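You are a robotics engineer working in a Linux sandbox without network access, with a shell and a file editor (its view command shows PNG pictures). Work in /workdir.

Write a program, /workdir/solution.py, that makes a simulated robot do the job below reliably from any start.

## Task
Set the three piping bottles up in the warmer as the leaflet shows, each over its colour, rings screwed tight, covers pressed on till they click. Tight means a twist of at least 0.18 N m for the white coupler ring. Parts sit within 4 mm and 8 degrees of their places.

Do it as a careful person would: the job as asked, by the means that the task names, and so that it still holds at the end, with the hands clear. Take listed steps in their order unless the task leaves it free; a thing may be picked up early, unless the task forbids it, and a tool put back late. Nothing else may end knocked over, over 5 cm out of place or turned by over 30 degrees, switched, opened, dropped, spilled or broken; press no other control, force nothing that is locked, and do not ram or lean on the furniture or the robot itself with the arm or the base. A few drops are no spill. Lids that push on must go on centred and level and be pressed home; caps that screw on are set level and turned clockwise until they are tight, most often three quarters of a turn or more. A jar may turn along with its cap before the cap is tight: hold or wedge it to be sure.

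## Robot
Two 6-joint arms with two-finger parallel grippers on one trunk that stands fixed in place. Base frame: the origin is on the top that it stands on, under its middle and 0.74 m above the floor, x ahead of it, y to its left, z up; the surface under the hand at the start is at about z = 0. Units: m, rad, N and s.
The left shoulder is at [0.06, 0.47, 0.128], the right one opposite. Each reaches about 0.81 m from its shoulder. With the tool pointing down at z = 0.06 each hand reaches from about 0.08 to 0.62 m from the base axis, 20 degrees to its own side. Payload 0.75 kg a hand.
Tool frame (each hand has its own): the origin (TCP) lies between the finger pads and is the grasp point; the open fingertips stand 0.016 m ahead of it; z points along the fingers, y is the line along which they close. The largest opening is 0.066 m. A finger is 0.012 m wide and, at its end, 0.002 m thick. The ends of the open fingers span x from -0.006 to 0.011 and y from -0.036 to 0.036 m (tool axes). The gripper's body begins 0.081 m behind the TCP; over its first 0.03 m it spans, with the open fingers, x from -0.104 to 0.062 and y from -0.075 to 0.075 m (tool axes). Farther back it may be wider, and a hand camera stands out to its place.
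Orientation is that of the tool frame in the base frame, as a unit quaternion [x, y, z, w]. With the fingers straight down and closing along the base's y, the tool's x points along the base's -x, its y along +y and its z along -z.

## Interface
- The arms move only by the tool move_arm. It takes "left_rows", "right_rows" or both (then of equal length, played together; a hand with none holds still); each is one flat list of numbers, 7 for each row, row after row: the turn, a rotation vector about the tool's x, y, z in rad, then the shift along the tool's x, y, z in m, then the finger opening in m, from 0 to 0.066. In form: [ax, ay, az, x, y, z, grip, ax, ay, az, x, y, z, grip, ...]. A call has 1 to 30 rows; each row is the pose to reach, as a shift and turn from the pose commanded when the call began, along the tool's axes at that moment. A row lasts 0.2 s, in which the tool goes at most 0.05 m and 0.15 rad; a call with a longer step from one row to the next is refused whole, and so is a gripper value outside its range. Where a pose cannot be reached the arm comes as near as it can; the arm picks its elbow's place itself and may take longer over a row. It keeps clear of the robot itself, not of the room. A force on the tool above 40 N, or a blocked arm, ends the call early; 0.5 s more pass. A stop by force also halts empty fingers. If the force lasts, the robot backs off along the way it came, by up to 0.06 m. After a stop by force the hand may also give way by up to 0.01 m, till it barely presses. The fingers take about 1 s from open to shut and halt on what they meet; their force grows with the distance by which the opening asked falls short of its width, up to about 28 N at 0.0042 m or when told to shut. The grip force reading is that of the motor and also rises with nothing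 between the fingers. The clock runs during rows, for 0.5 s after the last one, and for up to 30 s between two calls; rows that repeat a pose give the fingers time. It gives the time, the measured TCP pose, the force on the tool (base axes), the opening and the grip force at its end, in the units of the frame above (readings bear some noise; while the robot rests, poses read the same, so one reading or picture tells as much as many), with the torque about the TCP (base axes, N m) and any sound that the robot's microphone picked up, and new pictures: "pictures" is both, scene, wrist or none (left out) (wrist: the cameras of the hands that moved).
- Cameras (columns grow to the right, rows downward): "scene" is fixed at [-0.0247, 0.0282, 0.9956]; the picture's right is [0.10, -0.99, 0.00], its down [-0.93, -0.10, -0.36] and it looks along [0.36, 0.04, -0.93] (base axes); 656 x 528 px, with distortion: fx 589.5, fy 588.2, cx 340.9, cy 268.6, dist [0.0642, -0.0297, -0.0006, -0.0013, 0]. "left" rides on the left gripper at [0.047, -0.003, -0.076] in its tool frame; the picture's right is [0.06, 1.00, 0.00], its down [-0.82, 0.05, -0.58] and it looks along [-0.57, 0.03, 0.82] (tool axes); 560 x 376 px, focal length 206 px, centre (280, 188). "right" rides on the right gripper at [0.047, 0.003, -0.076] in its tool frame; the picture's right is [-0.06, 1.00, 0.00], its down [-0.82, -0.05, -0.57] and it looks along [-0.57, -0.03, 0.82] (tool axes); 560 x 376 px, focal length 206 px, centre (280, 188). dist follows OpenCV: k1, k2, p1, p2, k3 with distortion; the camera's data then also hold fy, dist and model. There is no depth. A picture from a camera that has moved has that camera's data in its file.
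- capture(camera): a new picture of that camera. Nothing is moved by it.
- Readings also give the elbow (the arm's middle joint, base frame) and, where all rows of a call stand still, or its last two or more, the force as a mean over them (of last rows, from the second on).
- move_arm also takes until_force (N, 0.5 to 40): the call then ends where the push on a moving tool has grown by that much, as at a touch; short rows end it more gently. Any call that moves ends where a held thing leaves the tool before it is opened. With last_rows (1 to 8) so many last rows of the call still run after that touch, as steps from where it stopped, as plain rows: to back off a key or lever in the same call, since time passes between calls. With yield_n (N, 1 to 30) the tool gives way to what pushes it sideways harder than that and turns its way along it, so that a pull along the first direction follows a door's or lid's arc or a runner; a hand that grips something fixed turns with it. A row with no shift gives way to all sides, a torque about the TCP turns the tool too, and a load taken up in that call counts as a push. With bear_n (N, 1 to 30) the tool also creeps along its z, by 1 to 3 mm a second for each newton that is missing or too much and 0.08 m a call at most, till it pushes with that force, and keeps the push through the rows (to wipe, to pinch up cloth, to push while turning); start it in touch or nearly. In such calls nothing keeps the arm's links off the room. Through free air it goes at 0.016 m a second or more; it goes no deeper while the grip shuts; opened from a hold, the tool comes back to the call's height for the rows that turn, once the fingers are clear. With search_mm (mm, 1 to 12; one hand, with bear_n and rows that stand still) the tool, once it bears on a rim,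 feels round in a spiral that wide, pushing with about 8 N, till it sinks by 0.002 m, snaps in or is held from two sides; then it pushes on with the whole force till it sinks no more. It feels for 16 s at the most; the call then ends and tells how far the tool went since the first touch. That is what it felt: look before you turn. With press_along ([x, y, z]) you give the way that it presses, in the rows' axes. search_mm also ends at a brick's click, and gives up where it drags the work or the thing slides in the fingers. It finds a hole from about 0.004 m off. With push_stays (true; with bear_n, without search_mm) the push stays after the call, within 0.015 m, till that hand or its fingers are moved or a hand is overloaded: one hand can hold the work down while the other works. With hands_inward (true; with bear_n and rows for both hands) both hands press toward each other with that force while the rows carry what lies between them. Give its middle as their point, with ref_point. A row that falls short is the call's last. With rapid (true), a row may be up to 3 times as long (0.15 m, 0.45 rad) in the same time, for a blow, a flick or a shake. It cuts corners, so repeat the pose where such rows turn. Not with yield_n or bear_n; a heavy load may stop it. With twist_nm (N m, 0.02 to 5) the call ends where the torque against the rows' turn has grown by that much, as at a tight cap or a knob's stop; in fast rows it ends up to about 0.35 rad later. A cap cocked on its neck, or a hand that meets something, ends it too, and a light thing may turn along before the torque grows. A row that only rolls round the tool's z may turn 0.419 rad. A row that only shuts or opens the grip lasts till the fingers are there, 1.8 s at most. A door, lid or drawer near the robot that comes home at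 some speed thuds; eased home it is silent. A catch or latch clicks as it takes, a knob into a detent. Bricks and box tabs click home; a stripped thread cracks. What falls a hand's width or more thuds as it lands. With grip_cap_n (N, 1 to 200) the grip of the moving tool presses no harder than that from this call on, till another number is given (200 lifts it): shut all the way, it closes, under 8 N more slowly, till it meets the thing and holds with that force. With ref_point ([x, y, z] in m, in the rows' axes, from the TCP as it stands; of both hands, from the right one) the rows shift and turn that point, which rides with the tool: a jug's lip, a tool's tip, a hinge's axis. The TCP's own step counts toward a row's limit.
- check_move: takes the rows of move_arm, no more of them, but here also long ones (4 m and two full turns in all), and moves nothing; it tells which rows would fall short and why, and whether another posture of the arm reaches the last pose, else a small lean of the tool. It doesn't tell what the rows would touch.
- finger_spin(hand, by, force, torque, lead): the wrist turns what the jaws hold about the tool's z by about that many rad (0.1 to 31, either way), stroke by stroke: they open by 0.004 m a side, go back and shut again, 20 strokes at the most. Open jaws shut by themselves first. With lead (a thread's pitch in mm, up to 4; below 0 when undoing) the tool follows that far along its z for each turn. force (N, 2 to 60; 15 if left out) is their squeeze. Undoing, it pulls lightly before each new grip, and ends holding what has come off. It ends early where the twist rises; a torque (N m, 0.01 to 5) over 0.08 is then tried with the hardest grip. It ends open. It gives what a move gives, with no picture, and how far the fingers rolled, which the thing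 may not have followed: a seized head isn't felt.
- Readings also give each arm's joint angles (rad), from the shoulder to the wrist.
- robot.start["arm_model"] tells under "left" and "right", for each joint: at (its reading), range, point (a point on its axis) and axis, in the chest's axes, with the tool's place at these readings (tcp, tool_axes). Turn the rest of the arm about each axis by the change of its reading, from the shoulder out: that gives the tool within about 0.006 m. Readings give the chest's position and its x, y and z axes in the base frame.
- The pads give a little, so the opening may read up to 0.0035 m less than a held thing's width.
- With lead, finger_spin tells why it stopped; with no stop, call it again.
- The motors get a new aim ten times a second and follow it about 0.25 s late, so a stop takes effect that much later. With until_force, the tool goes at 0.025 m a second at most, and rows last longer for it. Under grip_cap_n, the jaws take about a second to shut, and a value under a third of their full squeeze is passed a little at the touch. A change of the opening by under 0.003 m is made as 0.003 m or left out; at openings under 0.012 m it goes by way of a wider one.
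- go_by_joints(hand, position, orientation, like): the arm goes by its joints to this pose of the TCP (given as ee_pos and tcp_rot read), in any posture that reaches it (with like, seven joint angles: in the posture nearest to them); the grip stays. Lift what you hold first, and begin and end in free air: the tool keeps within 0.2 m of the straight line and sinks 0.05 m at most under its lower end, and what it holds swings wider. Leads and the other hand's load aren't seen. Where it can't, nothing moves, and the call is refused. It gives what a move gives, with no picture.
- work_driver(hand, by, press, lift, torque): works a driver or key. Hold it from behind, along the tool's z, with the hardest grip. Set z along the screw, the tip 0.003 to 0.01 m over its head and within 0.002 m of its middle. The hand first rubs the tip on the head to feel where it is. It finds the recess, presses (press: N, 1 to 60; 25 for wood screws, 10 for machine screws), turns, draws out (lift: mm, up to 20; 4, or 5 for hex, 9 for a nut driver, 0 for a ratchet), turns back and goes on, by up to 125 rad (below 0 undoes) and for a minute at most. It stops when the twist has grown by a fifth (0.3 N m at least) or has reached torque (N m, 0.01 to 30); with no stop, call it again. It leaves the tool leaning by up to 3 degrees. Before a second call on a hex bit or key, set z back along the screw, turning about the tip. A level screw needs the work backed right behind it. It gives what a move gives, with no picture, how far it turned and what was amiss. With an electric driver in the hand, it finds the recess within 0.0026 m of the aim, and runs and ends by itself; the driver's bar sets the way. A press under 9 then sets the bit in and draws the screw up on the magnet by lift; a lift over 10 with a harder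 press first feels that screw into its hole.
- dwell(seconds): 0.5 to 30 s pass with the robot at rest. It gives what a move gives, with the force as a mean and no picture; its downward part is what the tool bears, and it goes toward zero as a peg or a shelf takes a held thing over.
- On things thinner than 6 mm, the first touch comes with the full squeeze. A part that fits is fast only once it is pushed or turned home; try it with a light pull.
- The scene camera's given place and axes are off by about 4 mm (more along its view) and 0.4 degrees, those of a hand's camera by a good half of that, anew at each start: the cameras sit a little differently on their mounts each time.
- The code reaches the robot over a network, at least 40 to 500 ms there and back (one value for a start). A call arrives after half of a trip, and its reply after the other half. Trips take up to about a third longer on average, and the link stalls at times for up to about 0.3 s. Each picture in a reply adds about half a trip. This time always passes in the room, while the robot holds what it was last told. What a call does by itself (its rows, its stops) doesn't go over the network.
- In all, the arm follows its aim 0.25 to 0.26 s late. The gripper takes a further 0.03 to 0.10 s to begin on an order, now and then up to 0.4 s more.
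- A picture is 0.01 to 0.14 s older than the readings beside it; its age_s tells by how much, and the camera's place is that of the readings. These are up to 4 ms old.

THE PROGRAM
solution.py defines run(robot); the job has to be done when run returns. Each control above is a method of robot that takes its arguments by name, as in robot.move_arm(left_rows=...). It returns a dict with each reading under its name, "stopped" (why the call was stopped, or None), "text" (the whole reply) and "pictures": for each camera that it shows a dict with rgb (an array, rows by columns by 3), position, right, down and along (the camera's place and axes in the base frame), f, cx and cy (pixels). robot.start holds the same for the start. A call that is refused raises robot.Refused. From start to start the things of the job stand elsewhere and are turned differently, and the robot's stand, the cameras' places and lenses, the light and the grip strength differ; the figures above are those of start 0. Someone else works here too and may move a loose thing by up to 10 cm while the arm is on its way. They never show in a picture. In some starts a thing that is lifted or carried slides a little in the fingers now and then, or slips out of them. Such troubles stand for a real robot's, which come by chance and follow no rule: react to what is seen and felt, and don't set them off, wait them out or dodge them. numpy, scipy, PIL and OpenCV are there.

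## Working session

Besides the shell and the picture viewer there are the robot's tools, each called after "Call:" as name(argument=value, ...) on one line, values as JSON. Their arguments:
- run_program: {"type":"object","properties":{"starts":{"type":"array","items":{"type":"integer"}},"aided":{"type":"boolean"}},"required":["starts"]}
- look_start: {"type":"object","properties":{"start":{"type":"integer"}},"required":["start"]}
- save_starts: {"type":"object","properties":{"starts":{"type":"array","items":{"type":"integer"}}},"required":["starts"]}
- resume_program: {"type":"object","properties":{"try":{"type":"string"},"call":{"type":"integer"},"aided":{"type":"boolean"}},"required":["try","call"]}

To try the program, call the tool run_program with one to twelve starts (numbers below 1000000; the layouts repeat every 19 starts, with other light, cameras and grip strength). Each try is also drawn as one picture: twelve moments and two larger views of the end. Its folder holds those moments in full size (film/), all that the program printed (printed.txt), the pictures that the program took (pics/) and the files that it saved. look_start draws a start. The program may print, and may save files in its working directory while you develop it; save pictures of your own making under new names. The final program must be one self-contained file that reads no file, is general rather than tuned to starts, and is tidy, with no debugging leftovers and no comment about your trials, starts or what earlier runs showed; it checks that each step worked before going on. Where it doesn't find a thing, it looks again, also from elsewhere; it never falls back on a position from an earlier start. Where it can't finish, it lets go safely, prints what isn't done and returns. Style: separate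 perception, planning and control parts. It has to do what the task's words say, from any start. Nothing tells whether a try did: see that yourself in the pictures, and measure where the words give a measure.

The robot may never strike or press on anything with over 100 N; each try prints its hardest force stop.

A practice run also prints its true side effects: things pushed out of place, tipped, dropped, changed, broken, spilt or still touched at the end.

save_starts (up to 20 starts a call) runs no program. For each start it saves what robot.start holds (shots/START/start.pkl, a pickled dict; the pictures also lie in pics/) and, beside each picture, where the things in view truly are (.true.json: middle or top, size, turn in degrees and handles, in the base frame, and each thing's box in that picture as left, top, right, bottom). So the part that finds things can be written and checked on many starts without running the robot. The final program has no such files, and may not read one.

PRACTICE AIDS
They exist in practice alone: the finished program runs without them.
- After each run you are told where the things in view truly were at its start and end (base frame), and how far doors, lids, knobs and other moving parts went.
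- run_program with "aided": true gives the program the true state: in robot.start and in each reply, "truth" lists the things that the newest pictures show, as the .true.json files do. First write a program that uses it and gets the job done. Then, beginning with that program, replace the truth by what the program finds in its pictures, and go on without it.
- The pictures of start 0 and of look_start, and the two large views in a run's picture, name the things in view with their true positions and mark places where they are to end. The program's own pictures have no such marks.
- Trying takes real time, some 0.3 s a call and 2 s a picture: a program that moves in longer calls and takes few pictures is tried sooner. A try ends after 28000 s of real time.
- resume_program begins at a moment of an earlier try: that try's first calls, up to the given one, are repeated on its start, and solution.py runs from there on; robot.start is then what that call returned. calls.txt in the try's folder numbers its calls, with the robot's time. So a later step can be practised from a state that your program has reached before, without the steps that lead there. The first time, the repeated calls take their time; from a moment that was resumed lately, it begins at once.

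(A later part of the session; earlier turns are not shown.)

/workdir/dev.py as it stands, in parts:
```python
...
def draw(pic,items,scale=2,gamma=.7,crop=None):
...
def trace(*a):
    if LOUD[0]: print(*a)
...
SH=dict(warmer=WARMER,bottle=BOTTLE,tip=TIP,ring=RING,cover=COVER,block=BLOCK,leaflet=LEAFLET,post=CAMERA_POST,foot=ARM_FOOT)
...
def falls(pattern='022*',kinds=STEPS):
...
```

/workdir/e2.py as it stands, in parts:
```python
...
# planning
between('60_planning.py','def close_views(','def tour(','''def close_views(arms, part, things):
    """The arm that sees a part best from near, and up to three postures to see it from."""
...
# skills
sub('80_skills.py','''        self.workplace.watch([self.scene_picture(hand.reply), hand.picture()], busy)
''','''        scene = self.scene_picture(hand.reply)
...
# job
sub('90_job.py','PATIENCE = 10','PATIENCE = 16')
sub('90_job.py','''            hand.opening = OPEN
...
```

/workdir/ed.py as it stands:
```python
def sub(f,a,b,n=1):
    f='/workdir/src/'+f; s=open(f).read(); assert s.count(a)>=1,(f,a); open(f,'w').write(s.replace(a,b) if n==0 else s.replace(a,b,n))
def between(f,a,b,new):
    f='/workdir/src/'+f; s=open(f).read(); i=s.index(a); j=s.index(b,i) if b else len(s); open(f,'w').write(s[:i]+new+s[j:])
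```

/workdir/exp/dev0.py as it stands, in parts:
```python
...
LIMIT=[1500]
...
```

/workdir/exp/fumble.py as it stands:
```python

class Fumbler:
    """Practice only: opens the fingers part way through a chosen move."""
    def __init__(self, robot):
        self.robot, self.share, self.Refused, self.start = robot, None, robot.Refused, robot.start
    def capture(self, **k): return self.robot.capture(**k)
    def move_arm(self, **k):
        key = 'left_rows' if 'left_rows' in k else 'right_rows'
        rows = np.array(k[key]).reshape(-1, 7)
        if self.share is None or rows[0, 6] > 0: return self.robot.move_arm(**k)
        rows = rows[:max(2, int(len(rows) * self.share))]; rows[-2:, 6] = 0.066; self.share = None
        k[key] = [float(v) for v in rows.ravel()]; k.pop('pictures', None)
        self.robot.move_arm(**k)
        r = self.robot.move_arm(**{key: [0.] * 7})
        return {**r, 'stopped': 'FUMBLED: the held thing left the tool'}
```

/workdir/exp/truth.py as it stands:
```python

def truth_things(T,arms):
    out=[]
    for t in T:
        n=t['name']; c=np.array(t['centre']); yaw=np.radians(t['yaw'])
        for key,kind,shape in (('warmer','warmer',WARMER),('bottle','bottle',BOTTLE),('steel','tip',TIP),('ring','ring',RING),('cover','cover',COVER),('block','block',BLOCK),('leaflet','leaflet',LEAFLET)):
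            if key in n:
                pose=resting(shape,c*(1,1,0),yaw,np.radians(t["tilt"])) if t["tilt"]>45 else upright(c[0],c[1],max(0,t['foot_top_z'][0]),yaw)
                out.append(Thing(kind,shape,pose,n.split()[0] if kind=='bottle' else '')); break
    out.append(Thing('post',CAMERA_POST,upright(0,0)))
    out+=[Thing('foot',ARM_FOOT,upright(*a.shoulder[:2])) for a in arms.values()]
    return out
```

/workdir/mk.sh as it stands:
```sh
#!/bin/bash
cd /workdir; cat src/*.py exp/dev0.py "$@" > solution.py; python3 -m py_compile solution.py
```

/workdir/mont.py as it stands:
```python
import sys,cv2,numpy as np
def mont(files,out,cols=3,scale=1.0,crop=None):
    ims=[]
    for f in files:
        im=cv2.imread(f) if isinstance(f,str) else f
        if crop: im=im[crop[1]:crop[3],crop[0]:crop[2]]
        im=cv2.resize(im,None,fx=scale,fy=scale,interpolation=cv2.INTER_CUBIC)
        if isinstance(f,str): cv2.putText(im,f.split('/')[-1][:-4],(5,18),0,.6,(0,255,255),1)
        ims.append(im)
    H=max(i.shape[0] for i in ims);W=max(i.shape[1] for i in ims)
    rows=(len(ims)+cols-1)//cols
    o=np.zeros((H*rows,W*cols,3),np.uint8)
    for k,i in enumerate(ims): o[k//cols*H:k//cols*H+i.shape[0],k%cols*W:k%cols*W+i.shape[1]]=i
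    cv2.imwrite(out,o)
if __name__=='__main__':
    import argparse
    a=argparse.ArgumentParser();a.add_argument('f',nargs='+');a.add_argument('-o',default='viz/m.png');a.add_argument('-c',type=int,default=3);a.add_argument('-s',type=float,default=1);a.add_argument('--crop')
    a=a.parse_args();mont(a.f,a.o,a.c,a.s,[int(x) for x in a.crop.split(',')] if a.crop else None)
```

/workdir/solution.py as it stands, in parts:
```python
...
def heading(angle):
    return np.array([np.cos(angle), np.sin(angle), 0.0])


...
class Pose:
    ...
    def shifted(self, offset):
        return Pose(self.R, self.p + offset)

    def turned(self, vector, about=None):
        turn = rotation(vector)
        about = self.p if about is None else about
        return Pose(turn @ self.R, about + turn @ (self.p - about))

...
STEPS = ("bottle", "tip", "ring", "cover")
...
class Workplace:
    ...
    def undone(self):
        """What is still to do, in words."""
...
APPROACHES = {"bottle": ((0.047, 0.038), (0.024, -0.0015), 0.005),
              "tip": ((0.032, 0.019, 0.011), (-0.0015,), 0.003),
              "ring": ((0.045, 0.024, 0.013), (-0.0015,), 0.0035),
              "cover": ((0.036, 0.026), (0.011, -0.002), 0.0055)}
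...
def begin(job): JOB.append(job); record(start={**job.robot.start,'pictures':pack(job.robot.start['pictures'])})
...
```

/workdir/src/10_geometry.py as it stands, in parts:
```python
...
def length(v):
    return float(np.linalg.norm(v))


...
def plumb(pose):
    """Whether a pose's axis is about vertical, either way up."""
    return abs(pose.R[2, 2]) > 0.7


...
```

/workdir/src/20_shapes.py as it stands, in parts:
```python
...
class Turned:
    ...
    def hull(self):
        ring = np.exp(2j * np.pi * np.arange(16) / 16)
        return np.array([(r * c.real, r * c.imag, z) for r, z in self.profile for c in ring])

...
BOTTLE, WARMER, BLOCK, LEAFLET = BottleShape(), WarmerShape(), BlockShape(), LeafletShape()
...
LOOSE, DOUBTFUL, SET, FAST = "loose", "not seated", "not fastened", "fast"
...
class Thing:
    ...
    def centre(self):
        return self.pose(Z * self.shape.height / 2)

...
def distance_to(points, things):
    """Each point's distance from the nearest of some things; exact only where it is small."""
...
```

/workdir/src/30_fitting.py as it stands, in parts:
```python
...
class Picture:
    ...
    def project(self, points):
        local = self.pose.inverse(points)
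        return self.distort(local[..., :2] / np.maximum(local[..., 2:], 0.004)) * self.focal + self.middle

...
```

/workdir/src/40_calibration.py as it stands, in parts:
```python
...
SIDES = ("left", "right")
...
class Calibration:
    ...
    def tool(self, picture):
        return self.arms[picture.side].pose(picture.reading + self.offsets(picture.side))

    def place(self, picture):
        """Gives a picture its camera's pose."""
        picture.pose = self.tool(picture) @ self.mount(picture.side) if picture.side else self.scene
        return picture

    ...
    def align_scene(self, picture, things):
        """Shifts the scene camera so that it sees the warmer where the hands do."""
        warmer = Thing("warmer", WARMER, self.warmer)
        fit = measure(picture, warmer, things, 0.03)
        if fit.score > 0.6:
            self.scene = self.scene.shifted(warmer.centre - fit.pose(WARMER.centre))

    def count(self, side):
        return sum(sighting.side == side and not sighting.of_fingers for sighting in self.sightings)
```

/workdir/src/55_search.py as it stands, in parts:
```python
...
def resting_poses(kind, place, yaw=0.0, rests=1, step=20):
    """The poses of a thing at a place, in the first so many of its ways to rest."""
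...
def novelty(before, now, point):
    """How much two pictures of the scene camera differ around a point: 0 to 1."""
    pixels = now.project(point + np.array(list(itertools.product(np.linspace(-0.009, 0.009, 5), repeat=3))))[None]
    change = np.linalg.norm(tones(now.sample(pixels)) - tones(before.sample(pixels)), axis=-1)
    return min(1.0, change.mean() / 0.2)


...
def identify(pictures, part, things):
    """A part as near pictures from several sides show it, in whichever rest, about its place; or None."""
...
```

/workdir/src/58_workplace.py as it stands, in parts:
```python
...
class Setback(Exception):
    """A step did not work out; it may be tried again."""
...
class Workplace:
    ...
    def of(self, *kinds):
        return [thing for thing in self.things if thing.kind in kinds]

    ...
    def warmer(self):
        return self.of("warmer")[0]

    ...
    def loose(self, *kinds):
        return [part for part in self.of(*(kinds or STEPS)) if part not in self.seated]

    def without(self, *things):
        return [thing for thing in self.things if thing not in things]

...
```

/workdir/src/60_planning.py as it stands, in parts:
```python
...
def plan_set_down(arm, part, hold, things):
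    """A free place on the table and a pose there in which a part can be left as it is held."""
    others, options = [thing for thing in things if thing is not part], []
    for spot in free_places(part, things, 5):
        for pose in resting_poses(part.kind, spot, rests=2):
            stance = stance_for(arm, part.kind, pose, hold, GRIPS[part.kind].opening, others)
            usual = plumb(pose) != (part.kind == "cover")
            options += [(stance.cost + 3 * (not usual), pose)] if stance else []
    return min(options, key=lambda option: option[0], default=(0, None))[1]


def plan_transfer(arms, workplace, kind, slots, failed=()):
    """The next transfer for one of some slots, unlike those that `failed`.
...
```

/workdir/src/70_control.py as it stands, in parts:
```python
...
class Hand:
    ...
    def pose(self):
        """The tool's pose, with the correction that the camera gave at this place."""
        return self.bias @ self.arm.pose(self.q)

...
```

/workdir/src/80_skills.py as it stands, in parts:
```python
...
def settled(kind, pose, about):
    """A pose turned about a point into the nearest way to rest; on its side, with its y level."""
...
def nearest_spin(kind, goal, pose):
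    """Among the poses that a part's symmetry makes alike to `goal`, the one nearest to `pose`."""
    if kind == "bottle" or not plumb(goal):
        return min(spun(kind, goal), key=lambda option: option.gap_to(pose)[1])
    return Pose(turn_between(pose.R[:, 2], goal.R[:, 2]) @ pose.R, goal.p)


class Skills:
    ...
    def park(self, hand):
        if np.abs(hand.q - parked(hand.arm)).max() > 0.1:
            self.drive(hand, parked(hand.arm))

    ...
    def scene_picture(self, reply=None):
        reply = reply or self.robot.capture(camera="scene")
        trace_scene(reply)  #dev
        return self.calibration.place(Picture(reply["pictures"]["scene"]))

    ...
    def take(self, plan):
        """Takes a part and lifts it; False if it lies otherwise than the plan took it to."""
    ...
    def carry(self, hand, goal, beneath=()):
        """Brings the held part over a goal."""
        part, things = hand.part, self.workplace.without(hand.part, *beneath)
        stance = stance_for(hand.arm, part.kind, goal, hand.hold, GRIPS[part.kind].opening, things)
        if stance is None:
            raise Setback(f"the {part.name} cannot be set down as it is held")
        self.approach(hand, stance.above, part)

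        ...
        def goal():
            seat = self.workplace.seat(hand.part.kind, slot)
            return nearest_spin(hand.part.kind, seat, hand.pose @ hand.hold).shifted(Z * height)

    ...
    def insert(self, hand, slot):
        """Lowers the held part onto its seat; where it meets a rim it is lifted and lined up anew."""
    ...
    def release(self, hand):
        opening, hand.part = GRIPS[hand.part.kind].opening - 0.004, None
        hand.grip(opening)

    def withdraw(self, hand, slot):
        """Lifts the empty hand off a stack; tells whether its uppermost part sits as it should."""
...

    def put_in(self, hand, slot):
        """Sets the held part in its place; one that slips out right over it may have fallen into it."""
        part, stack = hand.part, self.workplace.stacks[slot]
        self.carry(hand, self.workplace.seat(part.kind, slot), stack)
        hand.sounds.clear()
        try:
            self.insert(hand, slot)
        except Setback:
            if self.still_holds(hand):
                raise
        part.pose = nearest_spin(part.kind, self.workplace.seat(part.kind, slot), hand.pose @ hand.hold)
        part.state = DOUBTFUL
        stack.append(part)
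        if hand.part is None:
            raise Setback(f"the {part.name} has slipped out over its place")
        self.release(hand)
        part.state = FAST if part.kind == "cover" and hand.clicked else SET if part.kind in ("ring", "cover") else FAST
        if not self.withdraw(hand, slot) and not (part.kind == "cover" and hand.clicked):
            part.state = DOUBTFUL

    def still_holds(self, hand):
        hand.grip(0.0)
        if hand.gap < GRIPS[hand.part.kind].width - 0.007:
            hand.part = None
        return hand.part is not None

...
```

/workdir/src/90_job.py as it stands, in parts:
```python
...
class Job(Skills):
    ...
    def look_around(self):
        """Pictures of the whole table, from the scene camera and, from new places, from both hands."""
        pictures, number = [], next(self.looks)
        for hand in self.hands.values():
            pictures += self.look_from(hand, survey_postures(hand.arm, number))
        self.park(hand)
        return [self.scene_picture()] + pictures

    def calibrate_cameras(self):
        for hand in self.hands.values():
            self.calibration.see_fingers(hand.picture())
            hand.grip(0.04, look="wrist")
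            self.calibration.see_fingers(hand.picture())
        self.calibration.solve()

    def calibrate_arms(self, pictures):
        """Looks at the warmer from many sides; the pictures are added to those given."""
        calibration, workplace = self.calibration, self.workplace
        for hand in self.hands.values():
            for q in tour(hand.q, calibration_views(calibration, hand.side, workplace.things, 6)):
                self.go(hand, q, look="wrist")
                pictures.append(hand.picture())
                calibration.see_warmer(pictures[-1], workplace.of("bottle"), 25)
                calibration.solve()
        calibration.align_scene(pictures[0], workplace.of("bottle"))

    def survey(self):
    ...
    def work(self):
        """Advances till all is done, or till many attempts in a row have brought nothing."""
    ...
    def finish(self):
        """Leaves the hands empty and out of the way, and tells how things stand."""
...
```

```bash
cd /workdir && cat > e3.py <<'EOF'
from ed import *
between('80_skills.py','    def put_in(self','    def still_holds','''    def put_in(self, hand, slot):
        """Sets the held part in its place; one that slips out right over it may have fallen into it."""
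        part, stack = hand.part, self.workplace.stacks[slot]
        seat = self.workplace.seat(part.kind, slot)
        try:
            self.carry(hand, seat, stack)
            hand.sounds.clear()
            self.insert(hand, slot)
        except Setback:
            if length(((hand.pose @ hand.hold).p - seat.p)[:2]) > 0.025 or self.still_holds(hand):
                raise
        part.pose = nearest_spin(part.kind, self.workplace.seat(part.kind, slot), hand.pose @ hand.hold)
        part.state = DOUBTFUL
        stack.append(part)
        if hand.part is None:
            raise Setback(f"the {part.name} has slipped out over its place")
        self.release(hand)
        clicked = part.kind == "cover" and hand.clicked
        part.state = SET if part.kind in ("ring", "cover") and not clicked else FAST
        if not self.withdraw(hand, slot) and not clicked:
            part.state = DOUBTFUL

''')
sub('60_planning.py','resting_poses(part.kind, spot, rests=2):','resting_poses(part.kind, spot, rests=3):')
sub('60_planning.py','''            usual = plumb(pose) != (part.kind == "cover")
            options += [(stance.cost + 3 * (not usual), pose)] if stance else []
''','''            if stance:
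                options.append((stance.cost + 3 * (not Thing(part.kind, part.shape, pose).usual), pose))
''')
sub('90_job.py','''        calibration.align_scene(pictures[0], workplace.of("bottle"))
''','''        self.park(hand)
        before, now = calibration.place(pictures[0]), self.scene_picture()
        trace("   sightings", [calibration.count(side) for side in SIDES], "corners", [round(float(novelty(before, now, corner)), 2) for corner in calibration.warmer(WARMER.hull[1::2])])  #dev
        if max(novelty(before, now, corner) for corner in calibration.warmer(WARMER.hull[1::2])) > 0.8:
            raise Setback("the warmer was moved while it was being measured")
        if min(calibration.count(side) for side in SIDES) < 2:
            raise Setback("the warmer was not seen well enough")
        calibration.align_scene(now, workplace.of("bottle"))
''')
EOF
python3 e3.py && cat > t_x.py <<'EOF'
from dev import *
print(WARMER.hull[1::2])
for F in falls():
    W=F['W']; print(F['run'][9:],[round(float(novelty(W.overview,F['scene'],c)),2) for c in W.warmer.pose(WARMER.hull[1::2])],end='; ')
EOF
python3 t_x.py
```

```text
[[-0.12 -0.04  0.05]
 [-0.12  0.04  0.05]
 [ 0.12 -0.04  0.05]
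 [ 0.12  0.04  0.05]]
101 [0.06, 0.06, 0.1, 0.09]; 101 [0.07, 0.07, 0.12, 0.07]; 101 [0.06, 0.07, 0.11, 0.07]; 101 [0.06, 0.07, 0.08, 0.06]; 101 [0.06, 0.06, 0.06, 0.07]; 101 [0.05, 0.07, 0.06, 0.09]; 101 [0.06, 0.07, 0.06, 0.08]; 101 [0.06, 0.06, 0.07, 0.07]; 101 [0.06, 0.06, 0.08, 0.08]; 103 [0.11, 0.11, 0.09, 0.1]; 103 [1.0, 1.0, 1.0, 1.0]; 103 [1.0, 1.0, 1.0, 1.0]; 103 [1.0, 1.0, 1.0, 1.0]; 103 [1.0, 1.0, 1.0, 1.0]; 103 [1.0, 1.0, 1.0, 1.0]; 103 [1.0, 1.0, 1.0, 1.0]; 103 [1.0, 1.0, 1.0, 1.0]; 103 [1.0, 1.0, 1.0, 1.0]; 105 [0.2, 0.17, 0.23, 0.16]; 105 [0.19, 0.2, 0.25, 0.14]; 105 [0.17, 0.18, 0.2, 0.15]; 105 [0.2, 0.2, 0.24, 0.17]; 105 [0.22, 0.15, 0.24, 0.16]; 105 [0.21, 0.18, 0.22, 0.17]; 105 [0.24, 0.17, 0.24, 0.16]; 105 [0.18, 0.16, 0.27, 0.17]; 105 [0.18, 0.17, 0.28, 0.14]; 108 [0.13, 0.12, 0.11, 0.14]; 108 [0.11, 0.11, 0.12, 0.14]; 108 [0.13, 0.1, 0.12, 0.14]; 108 [0.12, 0.09, 0.11, 0.12]; 108 [0.14, 0.1, 0.1, 0.14]; 108 [0.14, 0.1, 0.12, 0.12]; 108 [0.1, 0.09, 0.12, 0.13]; 108 [0.14, 0.11, 0.13, 0.13]; 108 [0.15, 0.1, 0.14, 0.13]; 111 [0.19, 0.18, 0.17, 0.18]; 111 [0.22, 0.15, 0.16, 0.15]; 111 [0.23, 0.16, 0.19, 0.14]; 111 [0.19, 0.25, 0.16, 0.16]; 111 [0.25, 0.25, 0.18, 0.14]; 111 [0.24, 0.27, 0.19, 0.17]; 111 [0.17, 0.26, 0.19, 0.18]; 111 [0.23, 0.27, 0.18, 0.15]; 111 [0.25, 0.27, 0.19, 0.16]; 95 [0.16, 0.16, 0.2, 0.16]; 95 [0.17, 0.17, 0.2, 0.16]; 95 [0.14, 0.19, 0.18, 0.19]; 95 [0.18, 0.16, 0.2, 0.15]; 95 [0.16, 0.21, 0.22, 0.52]; 95 [0.17, 0.16, 0.18, 0.5]; 95 [0.15, 0.17, 0.19, 0.52]; 95 [0.19, 0.16, 0.21, 0.5]; 95 [0.19, 0.22, 0.21, 0.51]; 97 [0.4, 0.1, 0.11, 0.11]; 97 [0.4, 0.79, 0.1, 0.1]; 97 [0.42, 0.76, 0.1, 0.11]; 97 [0.39, 0.78, 0.27, 0.1]; 97 [0.39, 0.77, 0.29, 0.11]; 97 [0.39, 0.76, 0.3, 0.1]; 97 [0.58, 0.77, 0.29, 0.09]; 99 [0.08, 0.08, 0.08, 0.09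]; 99 [0.09, 0.1, 0.09, 0.1]; 99 [0.08, 0.08, 0.09, 0.09]; 99 [0.08, 0.09, 0.08, 0.11]; 99 [0.09, 0.1, 0.08, 0.08]; 99 [0.09, 0.09, 0.09, 0.09]; 99 [0.08, 0.08, 0.08, 0.1]; 99 [0.09, 0.09, 0.08, 0.09]; 99 [0.1, 0.1, 0.08, 0.09]; 
```

```bash
cd /workdir && python3 - <<'EOF'
from ed import *
sub('90_job.py','WARMER.hull[1::2])) > 0.8','WARMER.hull[1::2])) > 0.6')
EOF
cat > exp/trouble.py <<'EOF'

class Rehearsal(Job):
    """Practice only: lets one part of each kind fall, and once misremembers the warmer."""
    def __init__(self, robot):
        super().__init__(robot)
        self.rng = np.random.default_rng(int(abs(robot.start['left_ee_pos'][0]) * 1e4) + int(abs(robot.start['right_ee_pos'][1]) * 1e4))
        self.drops = {k: (int(self.rng.integers(3)), self.rng.random() < .2) for k in STEPS}
        self.n = 0; self.shift_at = int(self.rng.integers(2, 24)); trace('REHEARSAL', self.drops, self.shift_at)
    def due(self, hand, over):
        kind = hand.part.kind
        if kind in self.drops and self.drops[kind] == (sum(p.kind == kind for p in self.workplace.seated), over):
            del self.drops[kind]; return True
    def carry(self, hand, goal, beneath=()):
        if self.due(hand, False):
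            self.park(next(o for o in self.hands.values() if o is not hand)); self.robot.share = self.rng.uniform(.1, .6); trace('DROP', hand.part.name)
        super().carry(hand, goal, beneath)
    def lower(self, hand, slot, height, **o):
        if height == APPROACHES[hand.part.kind][0][-1] and self.due(hand, True): self.robot.share = .9; trace('DROP OVER SEAT', hand.part.name)
        return super().lower(hand, slot, height, **o)
    def advance(self):
        self.n += 1
        if self.n == self.shift_at:
            W = self.workplace; was = W.warmer.pose; now = was.turned(Z * self.rng.uniform(-.2, .2)).shifted(heading(self.rng.uniform(0, 7)) * self.rng.uniform(.015, .06))
            trace('MISREMEMBER', (now.p - was.p) * 1e3, now.yaw - was.yaw)
            for t in [W.warmer, *W.seated]: t.pose = now @ was.inverse @ t.pose
        return super().advance()

def run(robot):
    LIMIT[0] = 2300
    job = Rehearsal(Fumbler(robot)); begin(job); job.work(); job.finish()
    trace("END", len(job.workplace.undone()), "cpu", time.process_time())
EOF
./mk.sh exp/fumble.py exp/trouble.py && python3 -m pyflakes solution.py 2>/dev/null | head; cat dig.py; cat t_plan.py | head -40
```

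```text
import glob,re,sys,collections,numpy as np
for f in sorted(glob.glob(f'runs/{sys.argv[1]}*/log.txt')):
    last='';ev=[];F=[];end='';n=collections.Counter();ring=[]
    for l in open(f):
        if l[:1].isdigit():
            last=l.split()[0]; m=re.search(r'F \[(.*?)\]',l); v=np.array(eval(m.group(1)))
            if 'press<advance' not in l: F.append((round(float(np.linalg.norm(v))),last,l.split()[1].split('<')[1] if '<' in l.split()[1] else ''))
            rest=l.split('gap')[1].split('|')[0].split(None,1)
            if len(rest)>1 and rest[1].strip() and 'snap' not in rest[1] and 'twist' not in rest[1] and 'torque' not in rest[1]: ev.append(f'{last}:{rest[1].strip()[:90]}')
        elif l.startswith('END'): end=' '.join(w[:5] for w in l.split())
        elif re.search('SETBACK|NOT |GONE|RIM|searching|warmer off|slot None|SLID',l):
            t=l.strip()[:70]; t='staging' if 'slot None' in l else t; n[t]+=1
            if n[t]<4: ev.append(f'{last}:{t}')
        elif 'fit held far' in l:
            v=[float(x) for x in re.findall(r'-?\d+\.\d*',l)]
            if np.linalg.norm(v[1:4])>3.5 or np.linalg.norm(v[4:7])>6: ev.append(f'{last}:far {v[0]} {np.linalg.norm(v[1:4]):.0f}mm {np.linalg.norm(v[4:7]):.0f}deg')
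    print(f.split('/')[1],end,'F',sorted(F)[-2:],'\n    ','; '.join(ev))
from dev import *
def trace_found(*a): pass
for S in range(int(sys.argv[1]),19,2):
    st,A,T=world(S); W=Workplace(A); W.things=T; W.colours=COLOURS; t0=time.time(); line=''
    Q={s:parked(A[s]) for s in SIDES}
    def go(s,q,gap,part=None,hold=None):
        global line
        for o in SIDES:
            if o!=s and np.abs(Q[o]-parked(A[o])).max()>.1:
                if plan_route(A[o],Q[o],parked(A[o]),.056,W.without(part)) is None: line+='NOPARK '
                Q[o]=parked(A[o])
        if plan_route(A[s],Q[s],q,gap,W.without(part),hold and hold(part.shape.hull)) is None: line+='NOROUTE '
        Q[s]=q
    for kind in STEPS:
        line+='| '
        for _ in range(7):
            slots=[k for k in range(3) if len(W.stacks[k])<=STEPS.index(kind)]
            if not slots or not W.loose(kind): break
            p=plan_transfer(A,W,kind,slots)
            if not p: line+='---- '; break
            go(p.side,p.take.above,GRIPS[kind].opening)
            g=stance_for(A[p.side],kind,p.goal,p.hold,GRIPS[kind].opening,W.without(p.part,*(W.stacks[p.slot] if p.slot is not None else ())))
            go(p.side,g.above,GRIPS[kind].width,p.part,p.hold)
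            line+='%s%+d%s:%.1f '%(p.side[0],np.degrees(np.arcsin(-p.take.tool.R[2,0])),'S' if p.slot is None else '',p.cost); p.part.pose=p.goal
            if p.slot is not None:
                W.stacks[p.slot].append(p.part)
                if kind=='ring':
                    k=plan_stroke(A,p.part,W.without(*W.stacks[p.slot])); line+='(%s%.0f/%.0f) '%(k.side[0],np.degrees(np.arcsin(-k.grasp.R[2,0])),np.degrees(k.span)) if k else '(NOSTROKE) '
                    go(k.side,A[k.side].solve((p.part.pose@k.grasp).shifted(Z*.04)),.056)
                if kind=='cover':
                    k=plan_press(A,p.part,W.without(*W.stacks[p.slot])); line+='(%s%.0f) '%(k[0][0],np.degrees(np.arcsin(-k[1].tool.R[2,0]))) if k else '(NOPRESS) '
                    go(k[0],k[1].above,.036)
    print(S,line if 'NO' in line or '--' in line else 'ok '+str(line.count('S:')),'%.0fs'%(time.time()-t0),flush=True)
```

```bash
cd /workdir && cat > t_fp.py <<'EOF'
from dev import *
import os
def setup(F):
    W=F['W']; kind=F['kind']; lvl=STEPS.index(kind)
    if F['run'].endswith('103') : pass
    for k in STEPS[:lvl]:
        W.things=[t for t in W.things if t.kind!=k]
        for slot in range(3):
            t=Thing(k,SH[k],W.seat(k,slot),W.colours[slot] if k=='bottle' else '',FAST); W.things.append(t); W.stacks[slot].append(t)
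    return W
for i,F in enumerate(falls()):
    if i%2!=int(sys.argv[1]): continue
    kind=F['kind']; A=F['A']; t0=time.time()
    part=identify(F['pics'],Thing(kind,SH[kind],resting_poses(kind,F['c']*(1,1,0))[0],F['colour']),F['W'].things)
    if part is None: print(F['run'][9:],F['n'],kind,'not identified'); continue
    W=setup(F); part.pose=settled(kind,part.pose,part.centre)
    for t in W.loose(kind): t.kind='other'
    W.things.append(part); slot=W.colours.index(F['colour']) if kind=='bottle' else i%3; line=''
    clear=distance_to(part.centre[None],W.without(part))[0]; t0=time.time()
    for _ in range(5):
        p=plan_transfer(A,W,kind,[slot])
        if not p: line+='NOPLAN'; break
        line+='%s%+d%s:%.1f '%(p.side[0],np.degrees(np.arccos(-p.take.tool.R[2,2])),'S%d'%np.degrees(np.arccos(p.goal.R[2,2])) if p.slot is None else '',p.cost); part.pose=p.goal
        if p.slot is not None: break
    print(F['run'][9:],F['n'],kind,'t%d'%F['t']['tilt'],(F['c']*1e3).round().astype(int)[:2],'clear %.0f |'%(clear*1e3),line,'%.0fs'%(time.time()-t0),flush=True)
EOF
(python3 t_fp.py 0 > /tmp/i0.txt 2>&1 & python3 t_fp.py 1 > /tmp/i1.txt 2>&1; wait); cat /tmp/i0.txt /tmp/i1.txt | sort -k3,4 -s
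```

```text
          ~~~~~~~~~~~~~~~^~~~~~~~~~~~~~~~~~~~~~~~~~~~~~~~~~~~~~~~~~~~~~~~~~~~~~~~~~~~~~~~~~~~~~~~~~~~~~~~~~~~~~~~~~~~~~~~~~~~~~~~~~~~~~~~~~~~~~~~~~~~~~~~~~~
          ~~~~~~~~~~~~~~~^~~~~~~~~~~~~~~~~~~~~~~~~~~~~~~~~~~~~~~~~~~~~~~~~~~~~~~~~~~~~~~~~~~~~~~~~~~~~~~~~~~~~~~~~~~~~~~~~~~~~~~~~~~~~~~~~~~~~~~~~~~~~~~~~~~
101 119 bottle not identified
103 108 bottle t0 [219 365] clear 100 | l+0:0.1  0s
105 118 bottle t0 [425 217] clear 82 | l+11:0.3  0s
108 111 bottle t0 [276 195] clear 63 | l+0:0.1  0s
111 121 bottle t0 [377 233] clear 28 | l+11:0.4  0s
103 118 bottle t0 [ 33 272] clear 44 | l+0:0.2  0s
105 107 bottle t0 [266 359] clear 100 | l+24:0.8  0s
108 121 bottle t90 [122 216] clear 100 | l+45:1.7  2s
111 111 bottle t90 [193 241] clear 100 | l+11S90:3.0 r+35:1.8  4s
95 125 bottle t90 [256 174] clear 85 | r+45:1.7  1s
ValueError: cannot convert float NaN to integer
ValueError: cannot convert float NaN to integer
105 96 cover t0 [ 359 -470] clear 100 | r+34:1.0  0s
101 97 cover t90 [319  95] clear 22 | NOPLAN 4s
111 97 cover t90 [ 371 -114] clear 17 | NOPLAN 5s
101 108 cover t90 [ 232 -308] clear 100 | r+35:1.1  0s
103 96 cover t90 [ 393 -117] clear 59 | r+35:1.4  0s
108 100 cover t90 [ 305 -261] clear 100 | r+35:1.5  0s
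111 86 cover t90 [383  66] clear 15 | l+35:3.6  4s
95 95 cover t90 [ 83 183] clear 100 | l+35:1.4  0s
  line+='%s%+d%s:%.1f '%(p.side[0],np.degrees(np.arccos(-p.take.tool.R[2,2])),'S%d'%np.degrees(np.arccos(p.goal.R[2,2])) if p.slot is None else '',p.cost); part.pose=p.goal
    line+='%s%+d%s:%.1f '%(p.side[0],np.degrees(np.arccos(-p.take.tool.R[2,2])),'S%d'%np.degrees(np.arccos(p.goal.R[2,2])) if p.slot is None else '',p.cost); part.pose=p.goal
  line+='%s%+d%s:%.1f '%(p.side[0],np.degrees(np.arccos(-p.take.tool.R[2,2])),'S%d'%np.degrees(np.arccos(p.goal.R[2,2])) if p.slot is None else '',p.cost); part.pose=p.goal
    line+='%s%+d%s:%.1f '%(p.side[0],np.degrees(np.arccos(-p.take.tool.R[2,2])),'S%d'%np.degrees(np.arccos(p.goal.R[2,2])) if p.slot is None else '',p.cost); part.pose=p.goal
/workdir/t_fp.py:23: RuntimeWarning: invalid value encountered in arccos
/workdir/t_fp.py:23: RuntimeWarning: invalid value encountered in arccos
  File "/workdir/t_fp.py", line 23, in <module>
  File "/workdir/t_fp.py", line 23, in <module>
Traceback (most recent call last):
Traceback (most recent call last):
103 85 ring t0 [ 321 -375] clear 100 | r+0S0:1.0 l+11:0.1  4s
105 73 ring t0 [ 542 -245] clear 100 | r+34:0.7  1s
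111 54 ring t0 [191  21] clear 100 | l+23:0.6  1s
111 75 ring t0 [342 -54] clear 19 | r+24:2.1  4s
101 63 ring t0 [360  46] clear 66 | l+11:0.3  1s
105 63 ring t0 [426 -76] clear 60 | r+35:0.7  1s
111 64 ring t0 [299 155] clear 74 | l+12:0.1  1s
97 84 ring t0 [307 406] clear 54 | l+0:0.0  0s
101 73 ring t180 [267 -73] clear 55 | r+34S90:4.2 l+35:1.4  5s
103 65 ring t180 [ 194 -295] clear 21 | r+54S90:5.7 l+25:1.4  8s
108 61 ring t180 [188  37] clear 69 | l+34S90:5.8 r+25:1.5  7s
108 82 ring t180 [ 494 -344] clear 100 | r+54S90:8.8 l+25:2.2  7s
105 83 ring t180 [170  58] clear 100 | l+34S90:4.0 l+25:1.6  7s
95 74 ring t180 [465 -56] clear 38 | r+34S90:4.6 l+25:1.7  8s
103 75 ring t22 [276 -29] clear 100 | l+0:0.0  1s
101 85 ring t90 [ 527 -132] clear 100 | r+35:1.3  1s
108 72 ring t90 [ 525 -233] clear 100 | r+45:1.4  3s
97 60 ring t90 [233 116] clear 17 | NOPLAN 4s
95 32 tip t0 [348 141] clear 49 | l+23:0.3  1s
103 43 tip t106 [240 -28] clear 59 | l+4S106:3.2 l+41:2.0  8s
105 32 tip t106 [167  23] clear 59 | l+8S106:3.1 r+41:1.9  7s
105 53 tip t106 [  97 -102] clear 79 | l+8S106:3.4 r+41:1.9  6s
111 34 tip t106 [368 -84] clear 20 | r+18S106:5.3 l+41:2.0  8s
95 42 tip t106 [207  96] clear 70 | l+41:2.1  2s
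101 43 tip t106 [299 -76] clear 23 | r+8S106:4.1 l+41:1.9  7s
103 32 tip t106 [327  65] clear 41 | r+41:3.3  4s
105 42 tip t106 [ 189 -146] clear 54 | r+41:2.8  2s
111 44 tip t106 [486 -99] clear 54 | r+8S106:4.4 r+41:2.1  5s
95 52 tip t106 [ 464 -160] clear 100 | r+41:2.1  2s
101 32 tip t107 [249  62] clear 26 | r+16S106:5.1 r+41:2.0  7s
101 53 tip t107 [226 134] clear 52 | l+28S106:4.3 r+41:2.0  5s
108 41 tip t107 [ 453 -134] clear 25 | r+4S106:4.1 r+41:2.1  6s
103 54 tip t107 [227  16] clear 45 | l+4S106:3.1 l+41:2.0  7s
108 31 tip t107 [ 450 -164] clear 36 | r+41:2.8  3s
108 51 tip t107 [ 100 -161] clear 100 | r+41:2.8  3s
```

```bash
cd /workdir && cat > t_x.py <<'EOF'
from dev import *
ims=[]
for pat,kind,n in (('101','cover',97),('111','cover',97),('97','ring',60)):
    for F in falls('022_start'+pat,(kind,)):
        if F['n']!=n: continue
        part=identify(F['pics'],Thing(kind,SH[kind],resting_poses(kind,F['c']*(1,1,0))[0]),F['W'].things)
        print(sorted((round(float(distance_to(part.centre[None],[t])[0]*1e3)),t.name) for t in F['W'].things)[:3])
        for P in F['pics']: ims.append(draw(P,[(part.shape,part.pose)],scale=1.5,crop=(P.project(part.centre),80)))
mont(ims,'viz/m.png',6)
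EOF
python3 t_x.py
```

```text
[(22, 'warmer'), (43, 'ring'), (100, 'block')]
[(10, 'tip'), (17, 'block'), (41, 'ring')]
[(17, 'warmer'), (53, 'tip'), (100, 'block')]
```

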